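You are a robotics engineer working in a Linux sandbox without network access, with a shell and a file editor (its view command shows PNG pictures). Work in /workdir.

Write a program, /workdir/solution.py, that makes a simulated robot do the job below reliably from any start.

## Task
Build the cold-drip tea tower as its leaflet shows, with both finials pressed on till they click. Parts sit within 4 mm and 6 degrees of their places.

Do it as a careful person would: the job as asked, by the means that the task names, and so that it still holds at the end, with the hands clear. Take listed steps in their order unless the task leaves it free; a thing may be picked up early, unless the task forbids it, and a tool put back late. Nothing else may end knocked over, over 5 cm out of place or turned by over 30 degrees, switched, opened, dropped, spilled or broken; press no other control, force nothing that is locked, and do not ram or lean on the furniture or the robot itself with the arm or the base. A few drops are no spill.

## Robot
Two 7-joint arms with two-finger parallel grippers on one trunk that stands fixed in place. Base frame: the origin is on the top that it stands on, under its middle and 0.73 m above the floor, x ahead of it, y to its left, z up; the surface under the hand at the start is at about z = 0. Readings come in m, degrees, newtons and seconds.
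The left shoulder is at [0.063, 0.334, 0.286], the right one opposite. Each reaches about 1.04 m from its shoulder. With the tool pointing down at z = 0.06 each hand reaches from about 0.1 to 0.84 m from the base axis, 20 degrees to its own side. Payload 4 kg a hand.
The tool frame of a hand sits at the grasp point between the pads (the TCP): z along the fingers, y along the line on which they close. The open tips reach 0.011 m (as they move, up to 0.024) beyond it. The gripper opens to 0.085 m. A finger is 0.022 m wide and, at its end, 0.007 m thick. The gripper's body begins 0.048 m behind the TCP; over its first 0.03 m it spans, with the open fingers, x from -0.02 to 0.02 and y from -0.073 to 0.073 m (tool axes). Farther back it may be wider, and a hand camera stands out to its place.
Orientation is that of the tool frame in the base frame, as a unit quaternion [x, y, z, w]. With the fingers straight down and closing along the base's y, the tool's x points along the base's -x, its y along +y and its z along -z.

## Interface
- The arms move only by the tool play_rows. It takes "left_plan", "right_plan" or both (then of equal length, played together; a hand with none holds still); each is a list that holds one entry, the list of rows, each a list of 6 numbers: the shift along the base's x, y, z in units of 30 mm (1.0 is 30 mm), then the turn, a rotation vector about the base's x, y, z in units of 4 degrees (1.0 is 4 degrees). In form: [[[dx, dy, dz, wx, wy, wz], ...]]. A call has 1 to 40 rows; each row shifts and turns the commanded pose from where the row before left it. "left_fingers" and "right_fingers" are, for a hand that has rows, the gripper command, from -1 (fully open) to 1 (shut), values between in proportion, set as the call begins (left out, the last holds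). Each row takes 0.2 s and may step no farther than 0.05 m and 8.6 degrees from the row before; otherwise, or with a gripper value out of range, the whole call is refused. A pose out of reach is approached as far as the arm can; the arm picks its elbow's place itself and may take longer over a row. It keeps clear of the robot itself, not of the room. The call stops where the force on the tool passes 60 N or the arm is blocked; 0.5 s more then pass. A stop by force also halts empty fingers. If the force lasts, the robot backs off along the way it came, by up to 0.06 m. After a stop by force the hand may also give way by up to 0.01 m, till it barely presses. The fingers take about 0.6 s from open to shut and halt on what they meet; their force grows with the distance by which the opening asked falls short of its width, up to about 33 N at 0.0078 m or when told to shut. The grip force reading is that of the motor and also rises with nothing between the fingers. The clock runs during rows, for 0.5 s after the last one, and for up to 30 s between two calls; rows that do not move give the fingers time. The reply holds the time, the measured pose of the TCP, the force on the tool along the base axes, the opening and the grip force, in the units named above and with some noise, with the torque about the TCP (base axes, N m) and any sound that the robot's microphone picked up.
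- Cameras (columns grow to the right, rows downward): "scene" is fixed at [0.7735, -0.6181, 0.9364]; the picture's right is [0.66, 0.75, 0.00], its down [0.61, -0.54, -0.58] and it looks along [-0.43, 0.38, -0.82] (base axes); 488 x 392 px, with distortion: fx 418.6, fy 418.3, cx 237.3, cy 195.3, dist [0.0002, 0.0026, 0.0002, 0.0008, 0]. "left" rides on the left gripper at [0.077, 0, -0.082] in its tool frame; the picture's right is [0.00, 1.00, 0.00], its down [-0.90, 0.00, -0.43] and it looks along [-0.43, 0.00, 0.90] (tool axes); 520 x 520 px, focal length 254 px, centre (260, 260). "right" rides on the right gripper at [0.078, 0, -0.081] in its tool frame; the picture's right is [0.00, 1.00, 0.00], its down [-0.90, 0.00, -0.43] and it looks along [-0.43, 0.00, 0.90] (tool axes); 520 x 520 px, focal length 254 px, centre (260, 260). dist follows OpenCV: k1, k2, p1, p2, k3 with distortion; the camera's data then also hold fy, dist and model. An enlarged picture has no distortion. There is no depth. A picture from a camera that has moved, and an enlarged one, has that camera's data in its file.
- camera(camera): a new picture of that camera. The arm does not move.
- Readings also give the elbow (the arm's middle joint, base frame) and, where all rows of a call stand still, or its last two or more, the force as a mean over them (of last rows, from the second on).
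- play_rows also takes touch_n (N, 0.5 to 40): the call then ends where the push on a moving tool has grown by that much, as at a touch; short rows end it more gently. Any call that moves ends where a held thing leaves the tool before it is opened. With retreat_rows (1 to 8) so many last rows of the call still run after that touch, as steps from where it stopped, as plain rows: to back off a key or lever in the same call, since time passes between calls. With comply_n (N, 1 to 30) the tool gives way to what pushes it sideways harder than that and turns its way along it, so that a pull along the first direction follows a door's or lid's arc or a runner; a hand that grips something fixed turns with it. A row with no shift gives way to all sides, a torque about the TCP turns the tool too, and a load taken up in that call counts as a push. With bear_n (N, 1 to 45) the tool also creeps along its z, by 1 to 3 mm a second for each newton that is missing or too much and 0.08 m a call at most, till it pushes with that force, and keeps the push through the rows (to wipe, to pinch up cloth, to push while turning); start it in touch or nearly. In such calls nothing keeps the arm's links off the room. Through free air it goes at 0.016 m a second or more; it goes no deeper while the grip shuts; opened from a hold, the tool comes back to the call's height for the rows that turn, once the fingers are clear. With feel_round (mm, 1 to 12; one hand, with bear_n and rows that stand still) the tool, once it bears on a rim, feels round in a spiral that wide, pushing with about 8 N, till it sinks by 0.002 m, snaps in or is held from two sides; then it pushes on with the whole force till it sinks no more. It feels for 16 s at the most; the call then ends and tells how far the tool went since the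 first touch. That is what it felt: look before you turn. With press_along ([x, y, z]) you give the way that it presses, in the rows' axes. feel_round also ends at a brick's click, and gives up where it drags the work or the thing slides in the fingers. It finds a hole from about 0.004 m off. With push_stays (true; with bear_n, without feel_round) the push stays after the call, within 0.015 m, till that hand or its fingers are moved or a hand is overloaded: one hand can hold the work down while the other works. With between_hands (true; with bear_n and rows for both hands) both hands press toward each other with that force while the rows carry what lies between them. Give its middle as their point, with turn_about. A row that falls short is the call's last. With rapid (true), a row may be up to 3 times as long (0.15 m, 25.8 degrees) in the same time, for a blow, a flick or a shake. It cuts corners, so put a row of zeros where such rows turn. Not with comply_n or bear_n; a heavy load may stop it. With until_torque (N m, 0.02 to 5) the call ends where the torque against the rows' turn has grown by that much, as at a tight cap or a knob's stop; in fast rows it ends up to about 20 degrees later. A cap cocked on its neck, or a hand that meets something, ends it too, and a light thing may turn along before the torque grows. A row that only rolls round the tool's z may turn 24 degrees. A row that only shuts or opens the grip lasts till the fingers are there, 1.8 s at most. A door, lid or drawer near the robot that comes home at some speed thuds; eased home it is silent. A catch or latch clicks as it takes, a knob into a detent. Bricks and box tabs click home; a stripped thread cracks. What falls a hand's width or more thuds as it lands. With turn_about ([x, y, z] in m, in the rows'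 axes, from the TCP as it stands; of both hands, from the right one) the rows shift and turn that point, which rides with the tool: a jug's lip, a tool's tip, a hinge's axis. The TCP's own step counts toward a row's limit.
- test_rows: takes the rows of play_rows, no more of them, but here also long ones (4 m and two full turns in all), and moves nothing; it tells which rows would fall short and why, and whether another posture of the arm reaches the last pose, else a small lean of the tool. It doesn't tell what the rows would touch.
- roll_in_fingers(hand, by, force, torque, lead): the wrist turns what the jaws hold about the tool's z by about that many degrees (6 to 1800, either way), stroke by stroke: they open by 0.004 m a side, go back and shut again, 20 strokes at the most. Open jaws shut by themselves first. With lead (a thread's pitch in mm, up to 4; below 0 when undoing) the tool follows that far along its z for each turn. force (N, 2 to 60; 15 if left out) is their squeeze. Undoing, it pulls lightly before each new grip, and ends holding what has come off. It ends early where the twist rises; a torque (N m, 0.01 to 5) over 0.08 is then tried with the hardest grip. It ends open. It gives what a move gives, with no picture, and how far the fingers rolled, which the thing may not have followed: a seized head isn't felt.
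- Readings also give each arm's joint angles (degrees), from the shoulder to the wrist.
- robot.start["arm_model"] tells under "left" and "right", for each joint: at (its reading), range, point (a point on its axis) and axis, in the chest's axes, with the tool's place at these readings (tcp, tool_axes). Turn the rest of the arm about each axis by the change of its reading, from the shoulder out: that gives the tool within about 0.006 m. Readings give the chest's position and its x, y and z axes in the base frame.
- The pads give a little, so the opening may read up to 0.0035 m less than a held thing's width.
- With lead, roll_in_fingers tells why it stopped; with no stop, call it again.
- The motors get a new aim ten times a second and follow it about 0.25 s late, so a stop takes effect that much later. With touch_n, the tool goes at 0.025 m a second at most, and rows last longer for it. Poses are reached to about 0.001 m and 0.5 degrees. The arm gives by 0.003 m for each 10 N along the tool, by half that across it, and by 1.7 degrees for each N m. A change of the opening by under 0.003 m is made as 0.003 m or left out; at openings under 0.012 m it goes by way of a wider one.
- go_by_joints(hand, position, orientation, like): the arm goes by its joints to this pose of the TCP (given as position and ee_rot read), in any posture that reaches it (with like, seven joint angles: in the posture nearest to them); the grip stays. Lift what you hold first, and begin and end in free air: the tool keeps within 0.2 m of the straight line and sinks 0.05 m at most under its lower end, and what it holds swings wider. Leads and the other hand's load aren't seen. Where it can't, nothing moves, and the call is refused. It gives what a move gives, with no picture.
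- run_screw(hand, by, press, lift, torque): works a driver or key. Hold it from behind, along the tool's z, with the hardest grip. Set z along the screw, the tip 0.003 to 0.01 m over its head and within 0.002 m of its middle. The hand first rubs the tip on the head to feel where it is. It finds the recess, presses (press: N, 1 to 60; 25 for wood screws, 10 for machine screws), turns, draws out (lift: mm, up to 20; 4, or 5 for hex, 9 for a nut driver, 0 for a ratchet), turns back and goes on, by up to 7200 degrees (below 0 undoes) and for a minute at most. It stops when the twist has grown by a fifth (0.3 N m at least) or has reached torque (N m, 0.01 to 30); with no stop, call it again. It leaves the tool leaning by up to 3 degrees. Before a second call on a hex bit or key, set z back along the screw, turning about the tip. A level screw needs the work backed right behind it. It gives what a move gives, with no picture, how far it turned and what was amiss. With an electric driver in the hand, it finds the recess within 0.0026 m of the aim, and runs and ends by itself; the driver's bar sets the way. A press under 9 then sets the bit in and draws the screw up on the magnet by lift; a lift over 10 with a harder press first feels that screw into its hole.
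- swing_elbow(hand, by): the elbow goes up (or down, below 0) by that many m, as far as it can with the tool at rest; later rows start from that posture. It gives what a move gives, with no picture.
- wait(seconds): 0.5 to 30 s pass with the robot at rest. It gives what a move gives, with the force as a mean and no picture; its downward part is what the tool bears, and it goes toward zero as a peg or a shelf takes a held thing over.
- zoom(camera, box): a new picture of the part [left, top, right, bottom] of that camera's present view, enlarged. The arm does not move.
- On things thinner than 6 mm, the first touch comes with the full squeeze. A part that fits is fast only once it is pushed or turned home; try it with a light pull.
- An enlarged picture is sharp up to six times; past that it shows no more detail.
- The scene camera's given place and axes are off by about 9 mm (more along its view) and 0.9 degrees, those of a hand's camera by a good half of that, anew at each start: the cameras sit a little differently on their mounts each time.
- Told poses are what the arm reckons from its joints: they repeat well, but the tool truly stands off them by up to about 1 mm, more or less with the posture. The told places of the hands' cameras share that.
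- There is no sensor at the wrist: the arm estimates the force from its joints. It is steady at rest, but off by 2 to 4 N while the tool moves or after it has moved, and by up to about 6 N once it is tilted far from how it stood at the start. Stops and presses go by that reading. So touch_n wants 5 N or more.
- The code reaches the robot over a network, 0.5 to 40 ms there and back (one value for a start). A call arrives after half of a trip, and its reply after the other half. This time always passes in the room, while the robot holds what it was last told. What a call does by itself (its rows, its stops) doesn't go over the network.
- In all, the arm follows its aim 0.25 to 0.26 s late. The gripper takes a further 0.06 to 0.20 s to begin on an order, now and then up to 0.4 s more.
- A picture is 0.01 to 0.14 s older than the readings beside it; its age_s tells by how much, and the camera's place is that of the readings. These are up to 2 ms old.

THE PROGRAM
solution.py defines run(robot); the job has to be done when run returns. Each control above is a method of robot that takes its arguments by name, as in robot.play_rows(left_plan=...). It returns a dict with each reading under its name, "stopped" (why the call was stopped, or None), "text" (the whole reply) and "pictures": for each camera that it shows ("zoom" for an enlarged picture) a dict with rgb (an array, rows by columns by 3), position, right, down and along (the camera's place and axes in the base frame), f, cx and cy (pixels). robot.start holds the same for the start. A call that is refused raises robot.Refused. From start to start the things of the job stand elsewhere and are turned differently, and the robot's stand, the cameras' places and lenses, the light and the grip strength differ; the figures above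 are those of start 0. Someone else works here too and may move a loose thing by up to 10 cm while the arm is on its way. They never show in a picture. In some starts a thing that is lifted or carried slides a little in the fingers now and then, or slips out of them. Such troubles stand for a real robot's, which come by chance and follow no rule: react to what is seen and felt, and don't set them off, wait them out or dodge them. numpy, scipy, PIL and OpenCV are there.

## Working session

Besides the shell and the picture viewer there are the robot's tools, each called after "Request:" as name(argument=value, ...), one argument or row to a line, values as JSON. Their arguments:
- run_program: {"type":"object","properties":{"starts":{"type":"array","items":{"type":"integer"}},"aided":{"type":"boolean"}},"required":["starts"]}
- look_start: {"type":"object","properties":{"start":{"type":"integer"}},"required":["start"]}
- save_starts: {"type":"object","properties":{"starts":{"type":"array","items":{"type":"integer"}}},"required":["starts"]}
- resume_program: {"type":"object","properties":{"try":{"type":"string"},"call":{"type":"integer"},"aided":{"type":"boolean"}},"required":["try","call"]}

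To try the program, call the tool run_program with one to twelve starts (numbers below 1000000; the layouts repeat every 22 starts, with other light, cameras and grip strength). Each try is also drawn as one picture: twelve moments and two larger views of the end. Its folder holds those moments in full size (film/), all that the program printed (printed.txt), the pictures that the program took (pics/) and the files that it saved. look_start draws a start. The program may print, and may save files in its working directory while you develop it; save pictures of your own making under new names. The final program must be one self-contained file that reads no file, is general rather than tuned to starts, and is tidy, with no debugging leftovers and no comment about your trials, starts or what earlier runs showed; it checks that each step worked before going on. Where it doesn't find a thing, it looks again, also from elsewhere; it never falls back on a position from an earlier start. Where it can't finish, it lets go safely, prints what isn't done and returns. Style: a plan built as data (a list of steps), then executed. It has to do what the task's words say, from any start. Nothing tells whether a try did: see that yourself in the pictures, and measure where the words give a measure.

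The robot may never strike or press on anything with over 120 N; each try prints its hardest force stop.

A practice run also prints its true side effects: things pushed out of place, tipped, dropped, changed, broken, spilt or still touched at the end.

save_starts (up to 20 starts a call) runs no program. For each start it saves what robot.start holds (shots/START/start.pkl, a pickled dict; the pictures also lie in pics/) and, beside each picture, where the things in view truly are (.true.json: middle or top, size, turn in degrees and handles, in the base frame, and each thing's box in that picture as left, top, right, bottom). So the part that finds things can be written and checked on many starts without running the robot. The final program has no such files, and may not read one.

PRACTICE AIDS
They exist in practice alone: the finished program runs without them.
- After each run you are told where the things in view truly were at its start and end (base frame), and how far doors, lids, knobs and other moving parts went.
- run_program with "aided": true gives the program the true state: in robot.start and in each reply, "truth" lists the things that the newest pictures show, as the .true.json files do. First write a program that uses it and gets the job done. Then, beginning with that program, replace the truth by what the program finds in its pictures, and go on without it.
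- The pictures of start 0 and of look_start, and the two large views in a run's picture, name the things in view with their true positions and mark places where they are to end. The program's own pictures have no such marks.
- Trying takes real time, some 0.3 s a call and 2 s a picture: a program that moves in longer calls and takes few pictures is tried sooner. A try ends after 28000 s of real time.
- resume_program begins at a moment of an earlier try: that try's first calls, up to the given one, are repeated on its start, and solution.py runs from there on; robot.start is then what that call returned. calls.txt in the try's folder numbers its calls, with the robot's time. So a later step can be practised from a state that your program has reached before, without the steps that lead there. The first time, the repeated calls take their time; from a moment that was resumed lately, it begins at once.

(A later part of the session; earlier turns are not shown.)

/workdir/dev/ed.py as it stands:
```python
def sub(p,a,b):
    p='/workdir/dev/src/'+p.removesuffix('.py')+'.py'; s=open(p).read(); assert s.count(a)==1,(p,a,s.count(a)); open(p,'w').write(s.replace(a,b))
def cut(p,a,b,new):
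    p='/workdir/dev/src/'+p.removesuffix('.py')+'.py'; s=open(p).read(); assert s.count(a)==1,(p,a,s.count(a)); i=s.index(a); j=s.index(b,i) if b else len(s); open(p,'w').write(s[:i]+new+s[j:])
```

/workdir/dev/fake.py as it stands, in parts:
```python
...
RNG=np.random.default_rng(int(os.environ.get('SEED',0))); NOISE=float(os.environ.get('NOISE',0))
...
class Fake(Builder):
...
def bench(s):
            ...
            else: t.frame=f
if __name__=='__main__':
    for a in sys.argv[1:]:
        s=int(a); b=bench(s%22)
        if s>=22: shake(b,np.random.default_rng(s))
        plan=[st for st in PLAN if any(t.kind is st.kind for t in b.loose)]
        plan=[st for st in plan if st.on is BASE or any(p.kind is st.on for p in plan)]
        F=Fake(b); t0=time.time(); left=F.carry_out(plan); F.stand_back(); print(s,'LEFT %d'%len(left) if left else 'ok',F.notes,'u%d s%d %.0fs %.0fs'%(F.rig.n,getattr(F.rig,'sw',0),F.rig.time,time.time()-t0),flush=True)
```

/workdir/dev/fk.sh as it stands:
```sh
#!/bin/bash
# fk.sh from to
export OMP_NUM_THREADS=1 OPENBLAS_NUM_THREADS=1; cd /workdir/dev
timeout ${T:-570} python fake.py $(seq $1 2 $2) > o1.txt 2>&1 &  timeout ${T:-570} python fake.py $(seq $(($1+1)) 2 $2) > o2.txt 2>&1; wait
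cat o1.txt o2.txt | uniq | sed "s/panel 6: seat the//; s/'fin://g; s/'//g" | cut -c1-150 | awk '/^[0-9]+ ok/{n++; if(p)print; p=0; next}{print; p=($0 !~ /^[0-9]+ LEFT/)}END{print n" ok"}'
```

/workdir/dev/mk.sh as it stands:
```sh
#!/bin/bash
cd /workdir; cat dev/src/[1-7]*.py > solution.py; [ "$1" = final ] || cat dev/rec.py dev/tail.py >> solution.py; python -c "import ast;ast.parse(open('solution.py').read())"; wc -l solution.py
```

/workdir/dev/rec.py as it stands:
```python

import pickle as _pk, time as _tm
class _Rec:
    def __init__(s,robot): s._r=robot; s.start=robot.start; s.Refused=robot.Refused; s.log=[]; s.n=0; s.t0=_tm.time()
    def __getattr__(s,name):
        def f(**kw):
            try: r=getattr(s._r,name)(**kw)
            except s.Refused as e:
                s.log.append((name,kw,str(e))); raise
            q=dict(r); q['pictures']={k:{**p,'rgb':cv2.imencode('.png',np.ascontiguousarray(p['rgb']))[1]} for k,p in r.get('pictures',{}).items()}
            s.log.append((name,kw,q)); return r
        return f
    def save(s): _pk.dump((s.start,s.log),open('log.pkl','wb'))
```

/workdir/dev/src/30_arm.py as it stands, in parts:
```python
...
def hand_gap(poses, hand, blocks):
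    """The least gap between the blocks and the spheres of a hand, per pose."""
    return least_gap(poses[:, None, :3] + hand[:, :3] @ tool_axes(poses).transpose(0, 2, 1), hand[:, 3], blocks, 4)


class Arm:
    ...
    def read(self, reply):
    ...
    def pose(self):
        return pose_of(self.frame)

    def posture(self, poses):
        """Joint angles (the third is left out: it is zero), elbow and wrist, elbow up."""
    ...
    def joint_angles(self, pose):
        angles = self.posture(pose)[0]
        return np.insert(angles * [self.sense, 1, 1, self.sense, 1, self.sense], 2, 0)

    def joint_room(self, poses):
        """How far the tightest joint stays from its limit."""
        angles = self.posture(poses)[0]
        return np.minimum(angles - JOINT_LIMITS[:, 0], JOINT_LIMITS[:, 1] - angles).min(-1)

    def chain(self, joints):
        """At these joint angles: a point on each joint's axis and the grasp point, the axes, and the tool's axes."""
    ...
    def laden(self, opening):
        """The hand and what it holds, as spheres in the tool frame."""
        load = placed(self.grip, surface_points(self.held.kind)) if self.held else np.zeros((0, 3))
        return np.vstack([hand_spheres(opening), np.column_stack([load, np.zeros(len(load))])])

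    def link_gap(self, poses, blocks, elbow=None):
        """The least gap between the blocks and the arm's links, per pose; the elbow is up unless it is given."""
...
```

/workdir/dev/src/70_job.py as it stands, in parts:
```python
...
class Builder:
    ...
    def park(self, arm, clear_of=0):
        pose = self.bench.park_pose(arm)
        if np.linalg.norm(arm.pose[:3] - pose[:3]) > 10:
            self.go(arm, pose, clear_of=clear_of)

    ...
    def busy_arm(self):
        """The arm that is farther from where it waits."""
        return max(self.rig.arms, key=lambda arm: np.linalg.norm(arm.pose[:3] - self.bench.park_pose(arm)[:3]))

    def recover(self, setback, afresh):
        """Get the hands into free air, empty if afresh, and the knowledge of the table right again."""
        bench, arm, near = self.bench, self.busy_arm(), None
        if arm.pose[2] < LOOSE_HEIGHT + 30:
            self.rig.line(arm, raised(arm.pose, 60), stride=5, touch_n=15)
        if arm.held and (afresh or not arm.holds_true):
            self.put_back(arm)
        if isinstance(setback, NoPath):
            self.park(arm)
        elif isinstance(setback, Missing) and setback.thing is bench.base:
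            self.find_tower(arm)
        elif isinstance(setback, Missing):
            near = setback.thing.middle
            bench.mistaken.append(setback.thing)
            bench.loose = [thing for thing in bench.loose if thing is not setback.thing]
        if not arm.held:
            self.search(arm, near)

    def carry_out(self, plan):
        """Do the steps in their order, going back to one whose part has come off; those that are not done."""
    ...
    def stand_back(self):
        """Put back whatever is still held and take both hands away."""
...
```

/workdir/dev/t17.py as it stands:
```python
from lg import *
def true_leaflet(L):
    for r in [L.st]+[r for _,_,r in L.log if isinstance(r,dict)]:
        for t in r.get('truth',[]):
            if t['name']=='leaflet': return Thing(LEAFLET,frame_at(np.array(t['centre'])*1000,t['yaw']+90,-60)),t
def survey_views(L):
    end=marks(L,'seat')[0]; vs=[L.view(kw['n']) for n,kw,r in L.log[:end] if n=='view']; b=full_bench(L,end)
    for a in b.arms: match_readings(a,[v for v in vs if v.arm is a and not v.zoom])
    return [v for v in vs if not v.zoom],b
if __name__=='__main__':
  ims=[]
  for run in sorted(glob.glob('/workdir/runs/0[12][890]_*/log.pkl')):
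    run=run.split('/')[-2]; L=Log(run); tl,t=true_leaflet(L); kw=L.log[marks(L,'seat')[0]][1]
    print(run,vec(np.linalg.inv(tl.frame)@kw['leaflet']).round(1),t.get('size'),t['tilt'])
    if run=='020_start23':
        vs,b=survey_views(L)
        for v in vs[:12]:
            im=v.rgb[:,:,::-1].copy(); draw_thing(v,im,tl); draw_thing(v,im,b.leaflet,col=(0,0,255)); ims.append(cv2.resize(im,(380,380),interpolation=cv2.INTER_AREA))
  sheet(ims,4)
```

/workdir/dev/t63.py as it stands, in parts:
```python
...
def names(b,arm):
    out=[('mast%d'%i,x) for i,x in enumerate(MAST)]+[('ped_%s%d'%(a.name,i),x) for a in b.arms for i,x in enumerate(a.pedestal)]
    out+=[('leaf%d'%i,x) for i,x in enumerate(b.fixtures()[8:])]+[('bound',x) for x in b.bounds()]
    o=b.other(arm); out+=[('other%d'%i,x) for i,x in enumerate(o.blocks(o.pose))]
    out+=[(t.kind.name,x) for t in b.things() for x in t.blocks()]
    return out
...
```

```bash
cd /workdir/dev; python lg.py 042_start263 | grep -v "   fit\|zoom\|camera" | cut -c1-150 | head -50; cat o1.txt o2.txt | sed "s/panel 6: seat the//; s/'fin://g; s/'//g" | uniq -c | cut -c1-130
```

```text
0 ## seat panel 6: seat the finial (second)
1 ## shift 
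2 ## pick 
3 play l 32 {'fingers': 0.06} t635 [ 39.1 158.7 253.  252.4   6.5] o40.4 f [ 1. -2. -2.] q3 -53  
4 go_b l 0  t639 [ 39.3 158.9 253.2 252.6   6.7] o40.4 f [ 1. -2.  0.] q3 -4  
5 play l 9 {'fingers': 0.06} t641 [-49.1 278.  159.9 231.5  30.2] o40.4 f [ 0. -0.  0.] q3 -25  
39 play l 17 {'touch_n': 8} t646 [-48.9 277.6  77.6 232.2  30. ] o40.4 f [-1. -1.  2.] q3 -22  
43 play l 1  t647 [-49.  277.9  77.9 232.2  29.9] o40.4 f [-1. -2.  1.] q3 -22  
44 go_b l 0  t649 [-49.3 278.1  77.6 232.2  30.1] o40.4 f [ 0. -3.  0.] q3 -4  
45 play l 10 {'touch_n': 8} t651 [-49.  278.1  28.9 232.1  30.2] o40.4 f [-1. -0. -2.] q3 -3  
49 play l 1  t652 [-49.  278.2  28.9 231.7  30.2] o40.4 f [ 0. -1. -1.] q3 -3  
50 play l 1 {'fingers': 1.0} t653 [-48.9 278.3  29.  231.7  30.2] o21.2 f [ 0. -1. -1.] q3 -3  
51 play l 6  t655 [-48.9 277.9  78.9 231.5  30.2] o21.2 f [ 0.  0. -3.] q3 -3  
52 ## put_down 
53 play l 40  t664 [200.4 -33.2 109.6 261.6  25.2] o21.2 f [ 2. -0. -2.] q3 9  
54 play l 7  t666 [198.4 -39.8  78.6 210.   30. ] o21.2 f [ 1. -2. -2.] q3 5  
55 ## lower 
56 play l 19 {'touch_n': 8} t671 [199.1 -39.8  29.1 210.1  30. ] o21.2 f [ 1. -1.  2.] q3 5 stopped in row 19 (left hand): the force on the to 
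57 wait r 0 {'seconds': 1} t672 [ 428.4 -238.1  429.    13.8    0.2] o0.0 f [-1.  2.  1.] q3 8  
58 ## let_go 
59 play l 1 {'fingers': 0.06} t673 [199.2 -39.8  29.  210.1  30. ] o39.6 f [ 1. -1.  2.] q3 5  
60 play l 4  t675 [199.1 -39.2  69.1 210.   29.9] o39.6 f [ 1. -2. -1.] q3 4  
61 ## shift 
62 ## pick 
63 play l 34 {'fingers': 0.06} t684 [212.1 -31.7 159.1  29.9  44.2] o39.6 f [ 1. -1.  1.] q3 18  
97 ## shift 
98 ## pick 
99 play l 2 {'fingers': 0.06} t688 [208.4 -32.3 159.3  24.1  44.1] o39.6 f [ 2. -1. -1.] q3 17  
135 play l 17 {'touch_n': 8} t694 [207.8 -32.9  76.7  24.   44.2] o39.6 f [ 0.  0. -2.] q3 15  
139 play l 1  t695 [207.9 -32.8  76.6  24.5  44.1] o39.6 f [-0. -1. -1.] q3 15  
140 play l 10 {'touch_n': 8} t697 [208.3 -32.8  25.6  24.5  44.1] o39.6 f [ 1. -0. -1.] q3 13  
144 play l 1  t698 [207.6 -32.9  26.6  25.1  44.1] o39.6 f [ 3. -1. -0.] q3 13  
145 play l 1 {'fingers': 1.0} t699 [207.9 -32.8  26.5  25.2  43.9] o21.2 f [ 1. -3.  2.] q3 13  
146 play l 6  t701 [207.7 -32.9  76.1  25.1  43.8] o21.2 f [ 0. -0. -1.] q3 14  
147 ## put_down 
148 play l 33  t708 [ 255.3 -110.7   93.   216.3  -38. ] o21.2 f [-1.  0. -1.] q3 -40  
149 go_b l 0  t711 [ 255.5 -110.5   93.1  216.2  -37.8] o21.2 f [ 1.  0. -2.] q3 -3  
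150 play l 2  t712 [ 253.3 -112.1   90.8  209.9  -41. ] o21.2 f [ 0. -1. -0.] q3 -5  
151 ## lower 
152 play l 22 {'touch_n': 8} t717 [ 252.7 -111.7   32.2  209.9  -41.1] o21.2 f [ 0. -1.  2.] q3 -5 stopped in row 22 (left hand): the force on the to 
153 wait r 0 {'seconds': 1} t718 [ 428.4 -238.1  429.    13.8    0.2] o0.0 f [-1.  2.  1.] q3 8  
154 ## let_go 
155 play l 1 {'fingers': 0.06} t720 [ 252.6 -111.9   32.2  209.9  -41.3] o40.0 f [ 2.  0. -0.] q3 -6  
156 play l 6  t721 [ 253.1 -112.6   81.7  209.9  -41.3] o40.0 f [ 1.  1. -1.] q3 -6  
157 ## pick 
158 play l 12 {'fingers': 0.06} t725 [ 240.7 -122.   160.2  270.    15. ] o40.0 f [ 1. -2.  0.] q3 43  
159 go_b l 0  t727 [ 241.1 -122.2  160.5  269.8   15. ] o40.0 f [ 0. -2. -0.] q3 -1  
192 play l 15 {'touch_n': 8} t732 [ 237.8 -119.1   89.8  269.9   15.2] o40.0 f [ 2. -1.  0.] q3 -1  
196 play l 1  t733 [ 238.1 -118.1   89.8  269.8   15. ] o40.0 f [ 2. -2.  1.] q3 -1  
197 play l 12 {'touch_n': 8} t736 [ 238.  -118.5   29.5  269.9   15.2] o40.0 f [-0. -0. -0.] q3 -1  
      1 44 ok [r38>-47, l0>0, l43>-41] u19 s9 314s 26s
      1 46 ok [l43>-41, r14>15, r38>-47] u18 s14 350s 27s
      1 48 ok [r43>-40, r43>-40] u16 s11 305s 17s
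      1  finial (first): no clear path for the right hand
      3  finial (second): no clear path for the right hand
      1 50 ok [r0>0, r38>-47, r14>15, r-49>35] u29 s19 414s 62s
      1  finial (second): no clear path for the right hand
      1 52 ok [r43>-40, r14>15, r37>-47] u16 s31 348s 27s
      1 54 ok [r44>-40, l43>-40] u17 s7 310s 21s
      1 56 ok [l37>-46, l0>0, l44>-41] u18 s11 328s 28s
      1 58 ok [r43>-41, r44>-41] u9 s13 268s 18s
      1 60 ok [l22>-62, l38>38, r43>-41] u17 s7 327s 27s
      1 62 ok [l22>-62, r15>15, r43>-41] u26 s21 354s 28s
      1 64 ok [l43>-41, r14>15, r44>-41] u20 s12 328s 28s
      1 66 ok [l37>-46, r43>-41] u25 s8 334s 18s
      1 68 ok [r44>-40, r22>22, r43>-41] u14 s15 343s 27s
      1 70 ok [l43>-41, l38>38, r38>-47] u19 s17 317s 22s
      1 72 ok [r-14>-15, r-42>43, r14>15, r44>-41] u19 s14 351s 36s
      1  finial (second): no clear path for the right hand
      1 74 ok [r43>-41, r38>-46, r38>38, r38>-47] u23 s15 361s 28s
      6 panel 7: seat the water glass: no clear path for the left hand
      1 76 LEFT 3 [r44>-41, r14>15, r44>-41] u16 s6 259s 40s
      1 78 ok [l38>-47, l29>-54] u18 s13 309s 21s
      1 80 ok [r44>-41, r22>22, r44>-41] u25 s7 291s 22s
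      1 82 ok [l44>-41, r44>-41] u17 s6 313s 17s
      1 84 ok [l-41>43, r22>22, r44>-41] u19 s15 334s 25s
      1  finial (first): no clear path for the right hand
      1 86 ok [l44>-40, r43>-40] u17 s16 331s 23s
      1 88 ok [r44>-41, r43>-40] u21 s11 329s 19s
      1 90 ok [l43>-40, l21>-62] u17 s14 311s 27s
      1  finial (second): no clear path for the left hand
      1 92 ok [r29>-54, l44>-41] u16 s19 306s 18s
      1 94 ok [r-50>34, r38>38, l43>-41] u17 s7 323s 26s
      1 panel 4: seat the brew glass: no clear path for the right hand
      1  finial (second): no clear path for the right hand
      1 96 ok [r14>15, r22>-63, r14>15, r38>-47, r38>38, r38>-47] u22 s16 380s 57s
      1 98 ok [r29>-55, r14>15, r44>-41] u17 s10 306s 20s
      1 100 ok [r38>-47, l14>15, r43>-41] u21 s12 321s 31s
      1 102 ok [r43>-40, l22>-63] u14 s7 293s 28s
      1 104 ok [l22>22, r44>-41, l0>0, r44>-41] u21 s5 346s 34s
      1 panel 2: seat the walnut column (first): no clear path for the right hand
      1 106 ok [r43>-41, r14>15, r43>-41] u16 s7 345s 25s
      1  finial (second): no clear path for the right hand
      1 panel 8: seat the drip needle: no clear path for the right hand
      1 108 ok [r-57>27, r21>-62] u22 s13 343s 31s
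      1 45 ok [l38>-46, l14>15, l44>-41] u16 s13 323s 26s
      1 panel 7: seat the water glass: no clear path for the right hand
      1 47 ok [r43>-41, l44>-40] u23 s13 335s 24s
      2  finial (first): no clear path for the right hand
      2  finial (second): no clear path for the right hand
      1 49 ok [r0>0, r38>-47, r14>15, l43>-41] u23 s19 406s 97s
      1 51 ok [l43>-41, r29>-55] u22 s9 312s 16s
      1 53 ok [r29>-55, r14>15, l43>-41] u15 s10 317s 25s
      1 55 ok [r44>-41, r43>-41] u20 s5 308s 17s
      1 57 ok [r43>-41, r37>38, r-50>35] u12 s14 341s 26s
      1 59 ok [l37>-46, l44>-41] u17 s10 314s 19s
      1 panel 8: seat the lid: no clear path for the right hand
      1 61 ok [r38>-46, l38>-46] u18 s17 324s 37s
      1 63 ok [l22>-62, r14>15, r38>-47] u21 s9 338s 31s
      1 65 ok [l44>-40, l29>-54] u18 s22 329s 24s
      6  finial (second): no clear path for the left hand
      1 67 LEFT 5 [l43>-41, r21>22] u15 s20 242s 51s
      1 panel 7: seat the water glass: no clear path for the right hand
      1 69 ok [l43>-41, l44>-41] u30 s12 332s 22s
      1 71 ok [l44>-40, r29>-54] u21 s12 322s 20s
      1 73 ok [r44>-41, r44>-41] u15 s13 295s 17s
      1 75 ok [r43>-41, l38>-46] u21 s7 289s 16s
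      1 77 ok [l44>-41, r22>22, l38>-47] u21 s12 342s 25s
      2  finial (second): no clear path for the right hand
      1 79 ok [r22>-63, r14>15, r22>-63] u19 s16 352s 33s
      1 81 ok [r44>-40, r15>15, r44>-41] u20 s9 326s 25s
      1 83 ok [l43>-40, r14>15, r44>-41] u20 s16 327s 34s
      1 85 ok [r43>-40, l22>22, r38>-47] u19 s7 360s 28s
      1  finial (second): no clear path for the right hand
      1  finial (second): no clear path for the left hand
      1 87 ok [l44>-40, r44>44, r44>44, l29>30, l44>-41] u22 s21 355s 56s
      1 89 ok [l44>-41, r0>0, r38>-47] u11 s18 331s 32s
      1 panel 4: seat the leaf basket: no clear path for the right hand
      1 91 ok [r44>-41, l29>-55] u22 s9 329s 22s
      1 93 ok [r21>-63, r22>22, l29>-55] u17 s28 335s 30s
      1 95 ok [r43>-41, r29>30, r29>-55] u20 s19 325s 22s
      1 97 ok [r37>-47, r21>-63] u18 s13 302s 19s
      1 99 ok [r43>-41, r-50>34] u15 s8 299s 19s
      6  finial (second): no clear path for the right hand
      1 101 LEFT 5 [r22>22, r44>-41, r14>15] u18 s8 239s 56s
      1 103 ok [r43>-41, l44>-41] u20 s11 310s 16s
      1 105 ok [r38>-46, r15>15, r44>-41] u19 s11 326s 22s
```

```bash
cd /workdir/dev; pkill -f fake.py; sleep 1; cat o1.txt o2.txt | grep -c ok;  cat o1.txt o2.txt | grep LEFT; python - <<'E'
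s=open('fake.py').read()
s=s.replace("        s=int(a); b=bench(s%22)\n","        s=int(a); b=bench(s%22); RNG=np.random.default_rng(s+1000*int(os.environ.get('SEED',0)))\n")
s=s.replace("F=Fake(b); t0=time.time(); left=F.carry_out(plan); F.stand_back();","F=Fake(b); t0=time.time(); left=F.carry_out(plan); left and dump(F,s); F.stand_back();")
s=s.replace("if __name__=='__main__':","""def dump(F,s):
    from t63 import names
    a=F.busy_arm(); b=F.bench; pts=a.chain(a.joints)[0]; p=a.pose[None]
    print('  >',a.name,a.held and a.held.kind.name,'pose',a.pose.round(),'q',a.joints.round(),'up',a.joint_angles(a.pose).round(),'elbow',pts[3].round(),'up',a.posture(a.pose)[1].round(),'room %.0f'%a.joint_room(a.pose))
    for what,f in (('link',lambda x:a.link_gap(p,[x],pts[3][None])[0]),('linkup',lambda x:a.link_gap(p,[x])[0]),('hand',lambda x:hand_gap(p,a.laden(a.opening),[x])[0])):
        g=sorted((round(f(x)),n) for n,x in names(b,a)); print('  >  ',what,g[:2])
if __name__=='__main__':""")
open('fake.py','w').write(s)
E
(T=3000 NOISE=3 P=1 SEED=1 ./fk.sh 44 131 > fk1.txt 2>&1 &); sleep 570; grep -h -B2 -A4 "^  > [lr]" o1.txt o2.txt | cut -c1-250; cat o1.txt o2.txt | grep -c ok
```

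```text
61
76 LEFT 3 ['fin:r44>-41', 'fin:r14>15', 'fin:r44>-41'] u16 s6 259s 40s
67 LEFT 5 ['fin:l43>-41', 'fin:r21>22'] u15 s20 242s 51s
101 LEFT 5 ['fin:r22>22', 'fin:r44>-41', 'fin:r14>15'] u18 s8 239s 56s
panel 8: seat the lid: no clear path for the left hand
panel 8: seat the lid: no clear path for the left hand
  > left None pose [  72. -188.  172.   28.   15.] q [119.  78. 111.  92. -89. 119. -56.] up [ 80.  32.   0.  91. -18.  54. -98.] elbow [-131.  -36.  369.] up [ 98. 109. 642.] room 42
  >   link [(-71, 'mast3'), (38, 'other0')]
  >   linkup [(49, 'other0'), (60, 'base')]
  >   hand [(4, 'ped_right1'), (24, 'other0')]
62 LEFT 2 ['fin:l22>-62', 'fin:r15>15', 'fin:r43>-41'] u16 s14 320s 52s
--
panel 6: seat the finial (second): no clear path for the right hand
panel 6: seat the finial (second): no clear path for the right hand
  > right None pose [263. 121. 160. 184.  44.] q [136.  64.  83. 109. -36.  39. 135.] up [ 91.  35.   0. 107.  59.  54.  49.] elbow [-207.  -59.  465.] up [ 54. -89. 631.] room 34
  >   link [(-66, 'mast3'), (60, 'base')]
  >   linkup [(57, 'mast3'), (60, 'base')]
  >   hand [(60, 'base'), (60, 'base')]
81 LEFT 5 ['fin:r44>-40', 'fin:r15>15'] u13 s2 226s 43s
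38
```

```bash
cd /workdir/dev; sleep 400; grep -h -A4 "^  > [lr]" o1.txt o2.txt | tail -n +12 | cut -c1-250; cat o1.txt o2.txt | grep -c ok; pgrep -f fake.py
```

```text
67
31523
31526
31527
31528
```

```bash
cd /workdir/dev; python - <<'E'
from ed import *
sub('70_job','''        if isinstance(setback, NoPath):
            self.park(arm)
''','''        if isinstance(setback, NoPath):
            with contextlib.suppress(NoPath):
                self.park(arm)
''')
E
./mk.sh; rm -rf src_043; cp -r src src_043; awk 'length>120' ../solution.py | head -3 | cut -c1-80; sleep 200;  grep -h -A4 "^  > [lr]" o1.txt o2.txt | tail -n +12 | cut -c1-250; cat o1.txt o2.txt | grep -c ok
```

```text
2195 solution.py
            q=dict(r); q['pictures']={k:{**p,'rgb':cv2.imencode('.png',np.ascont
        while fr.f_code.co_name in('fit_any_way','fit_loose','fit_resting','fit_
        if who!='find': _R.log.append(('fit',dict(who=who,q=q,kinds=[t.kind.name
82
```

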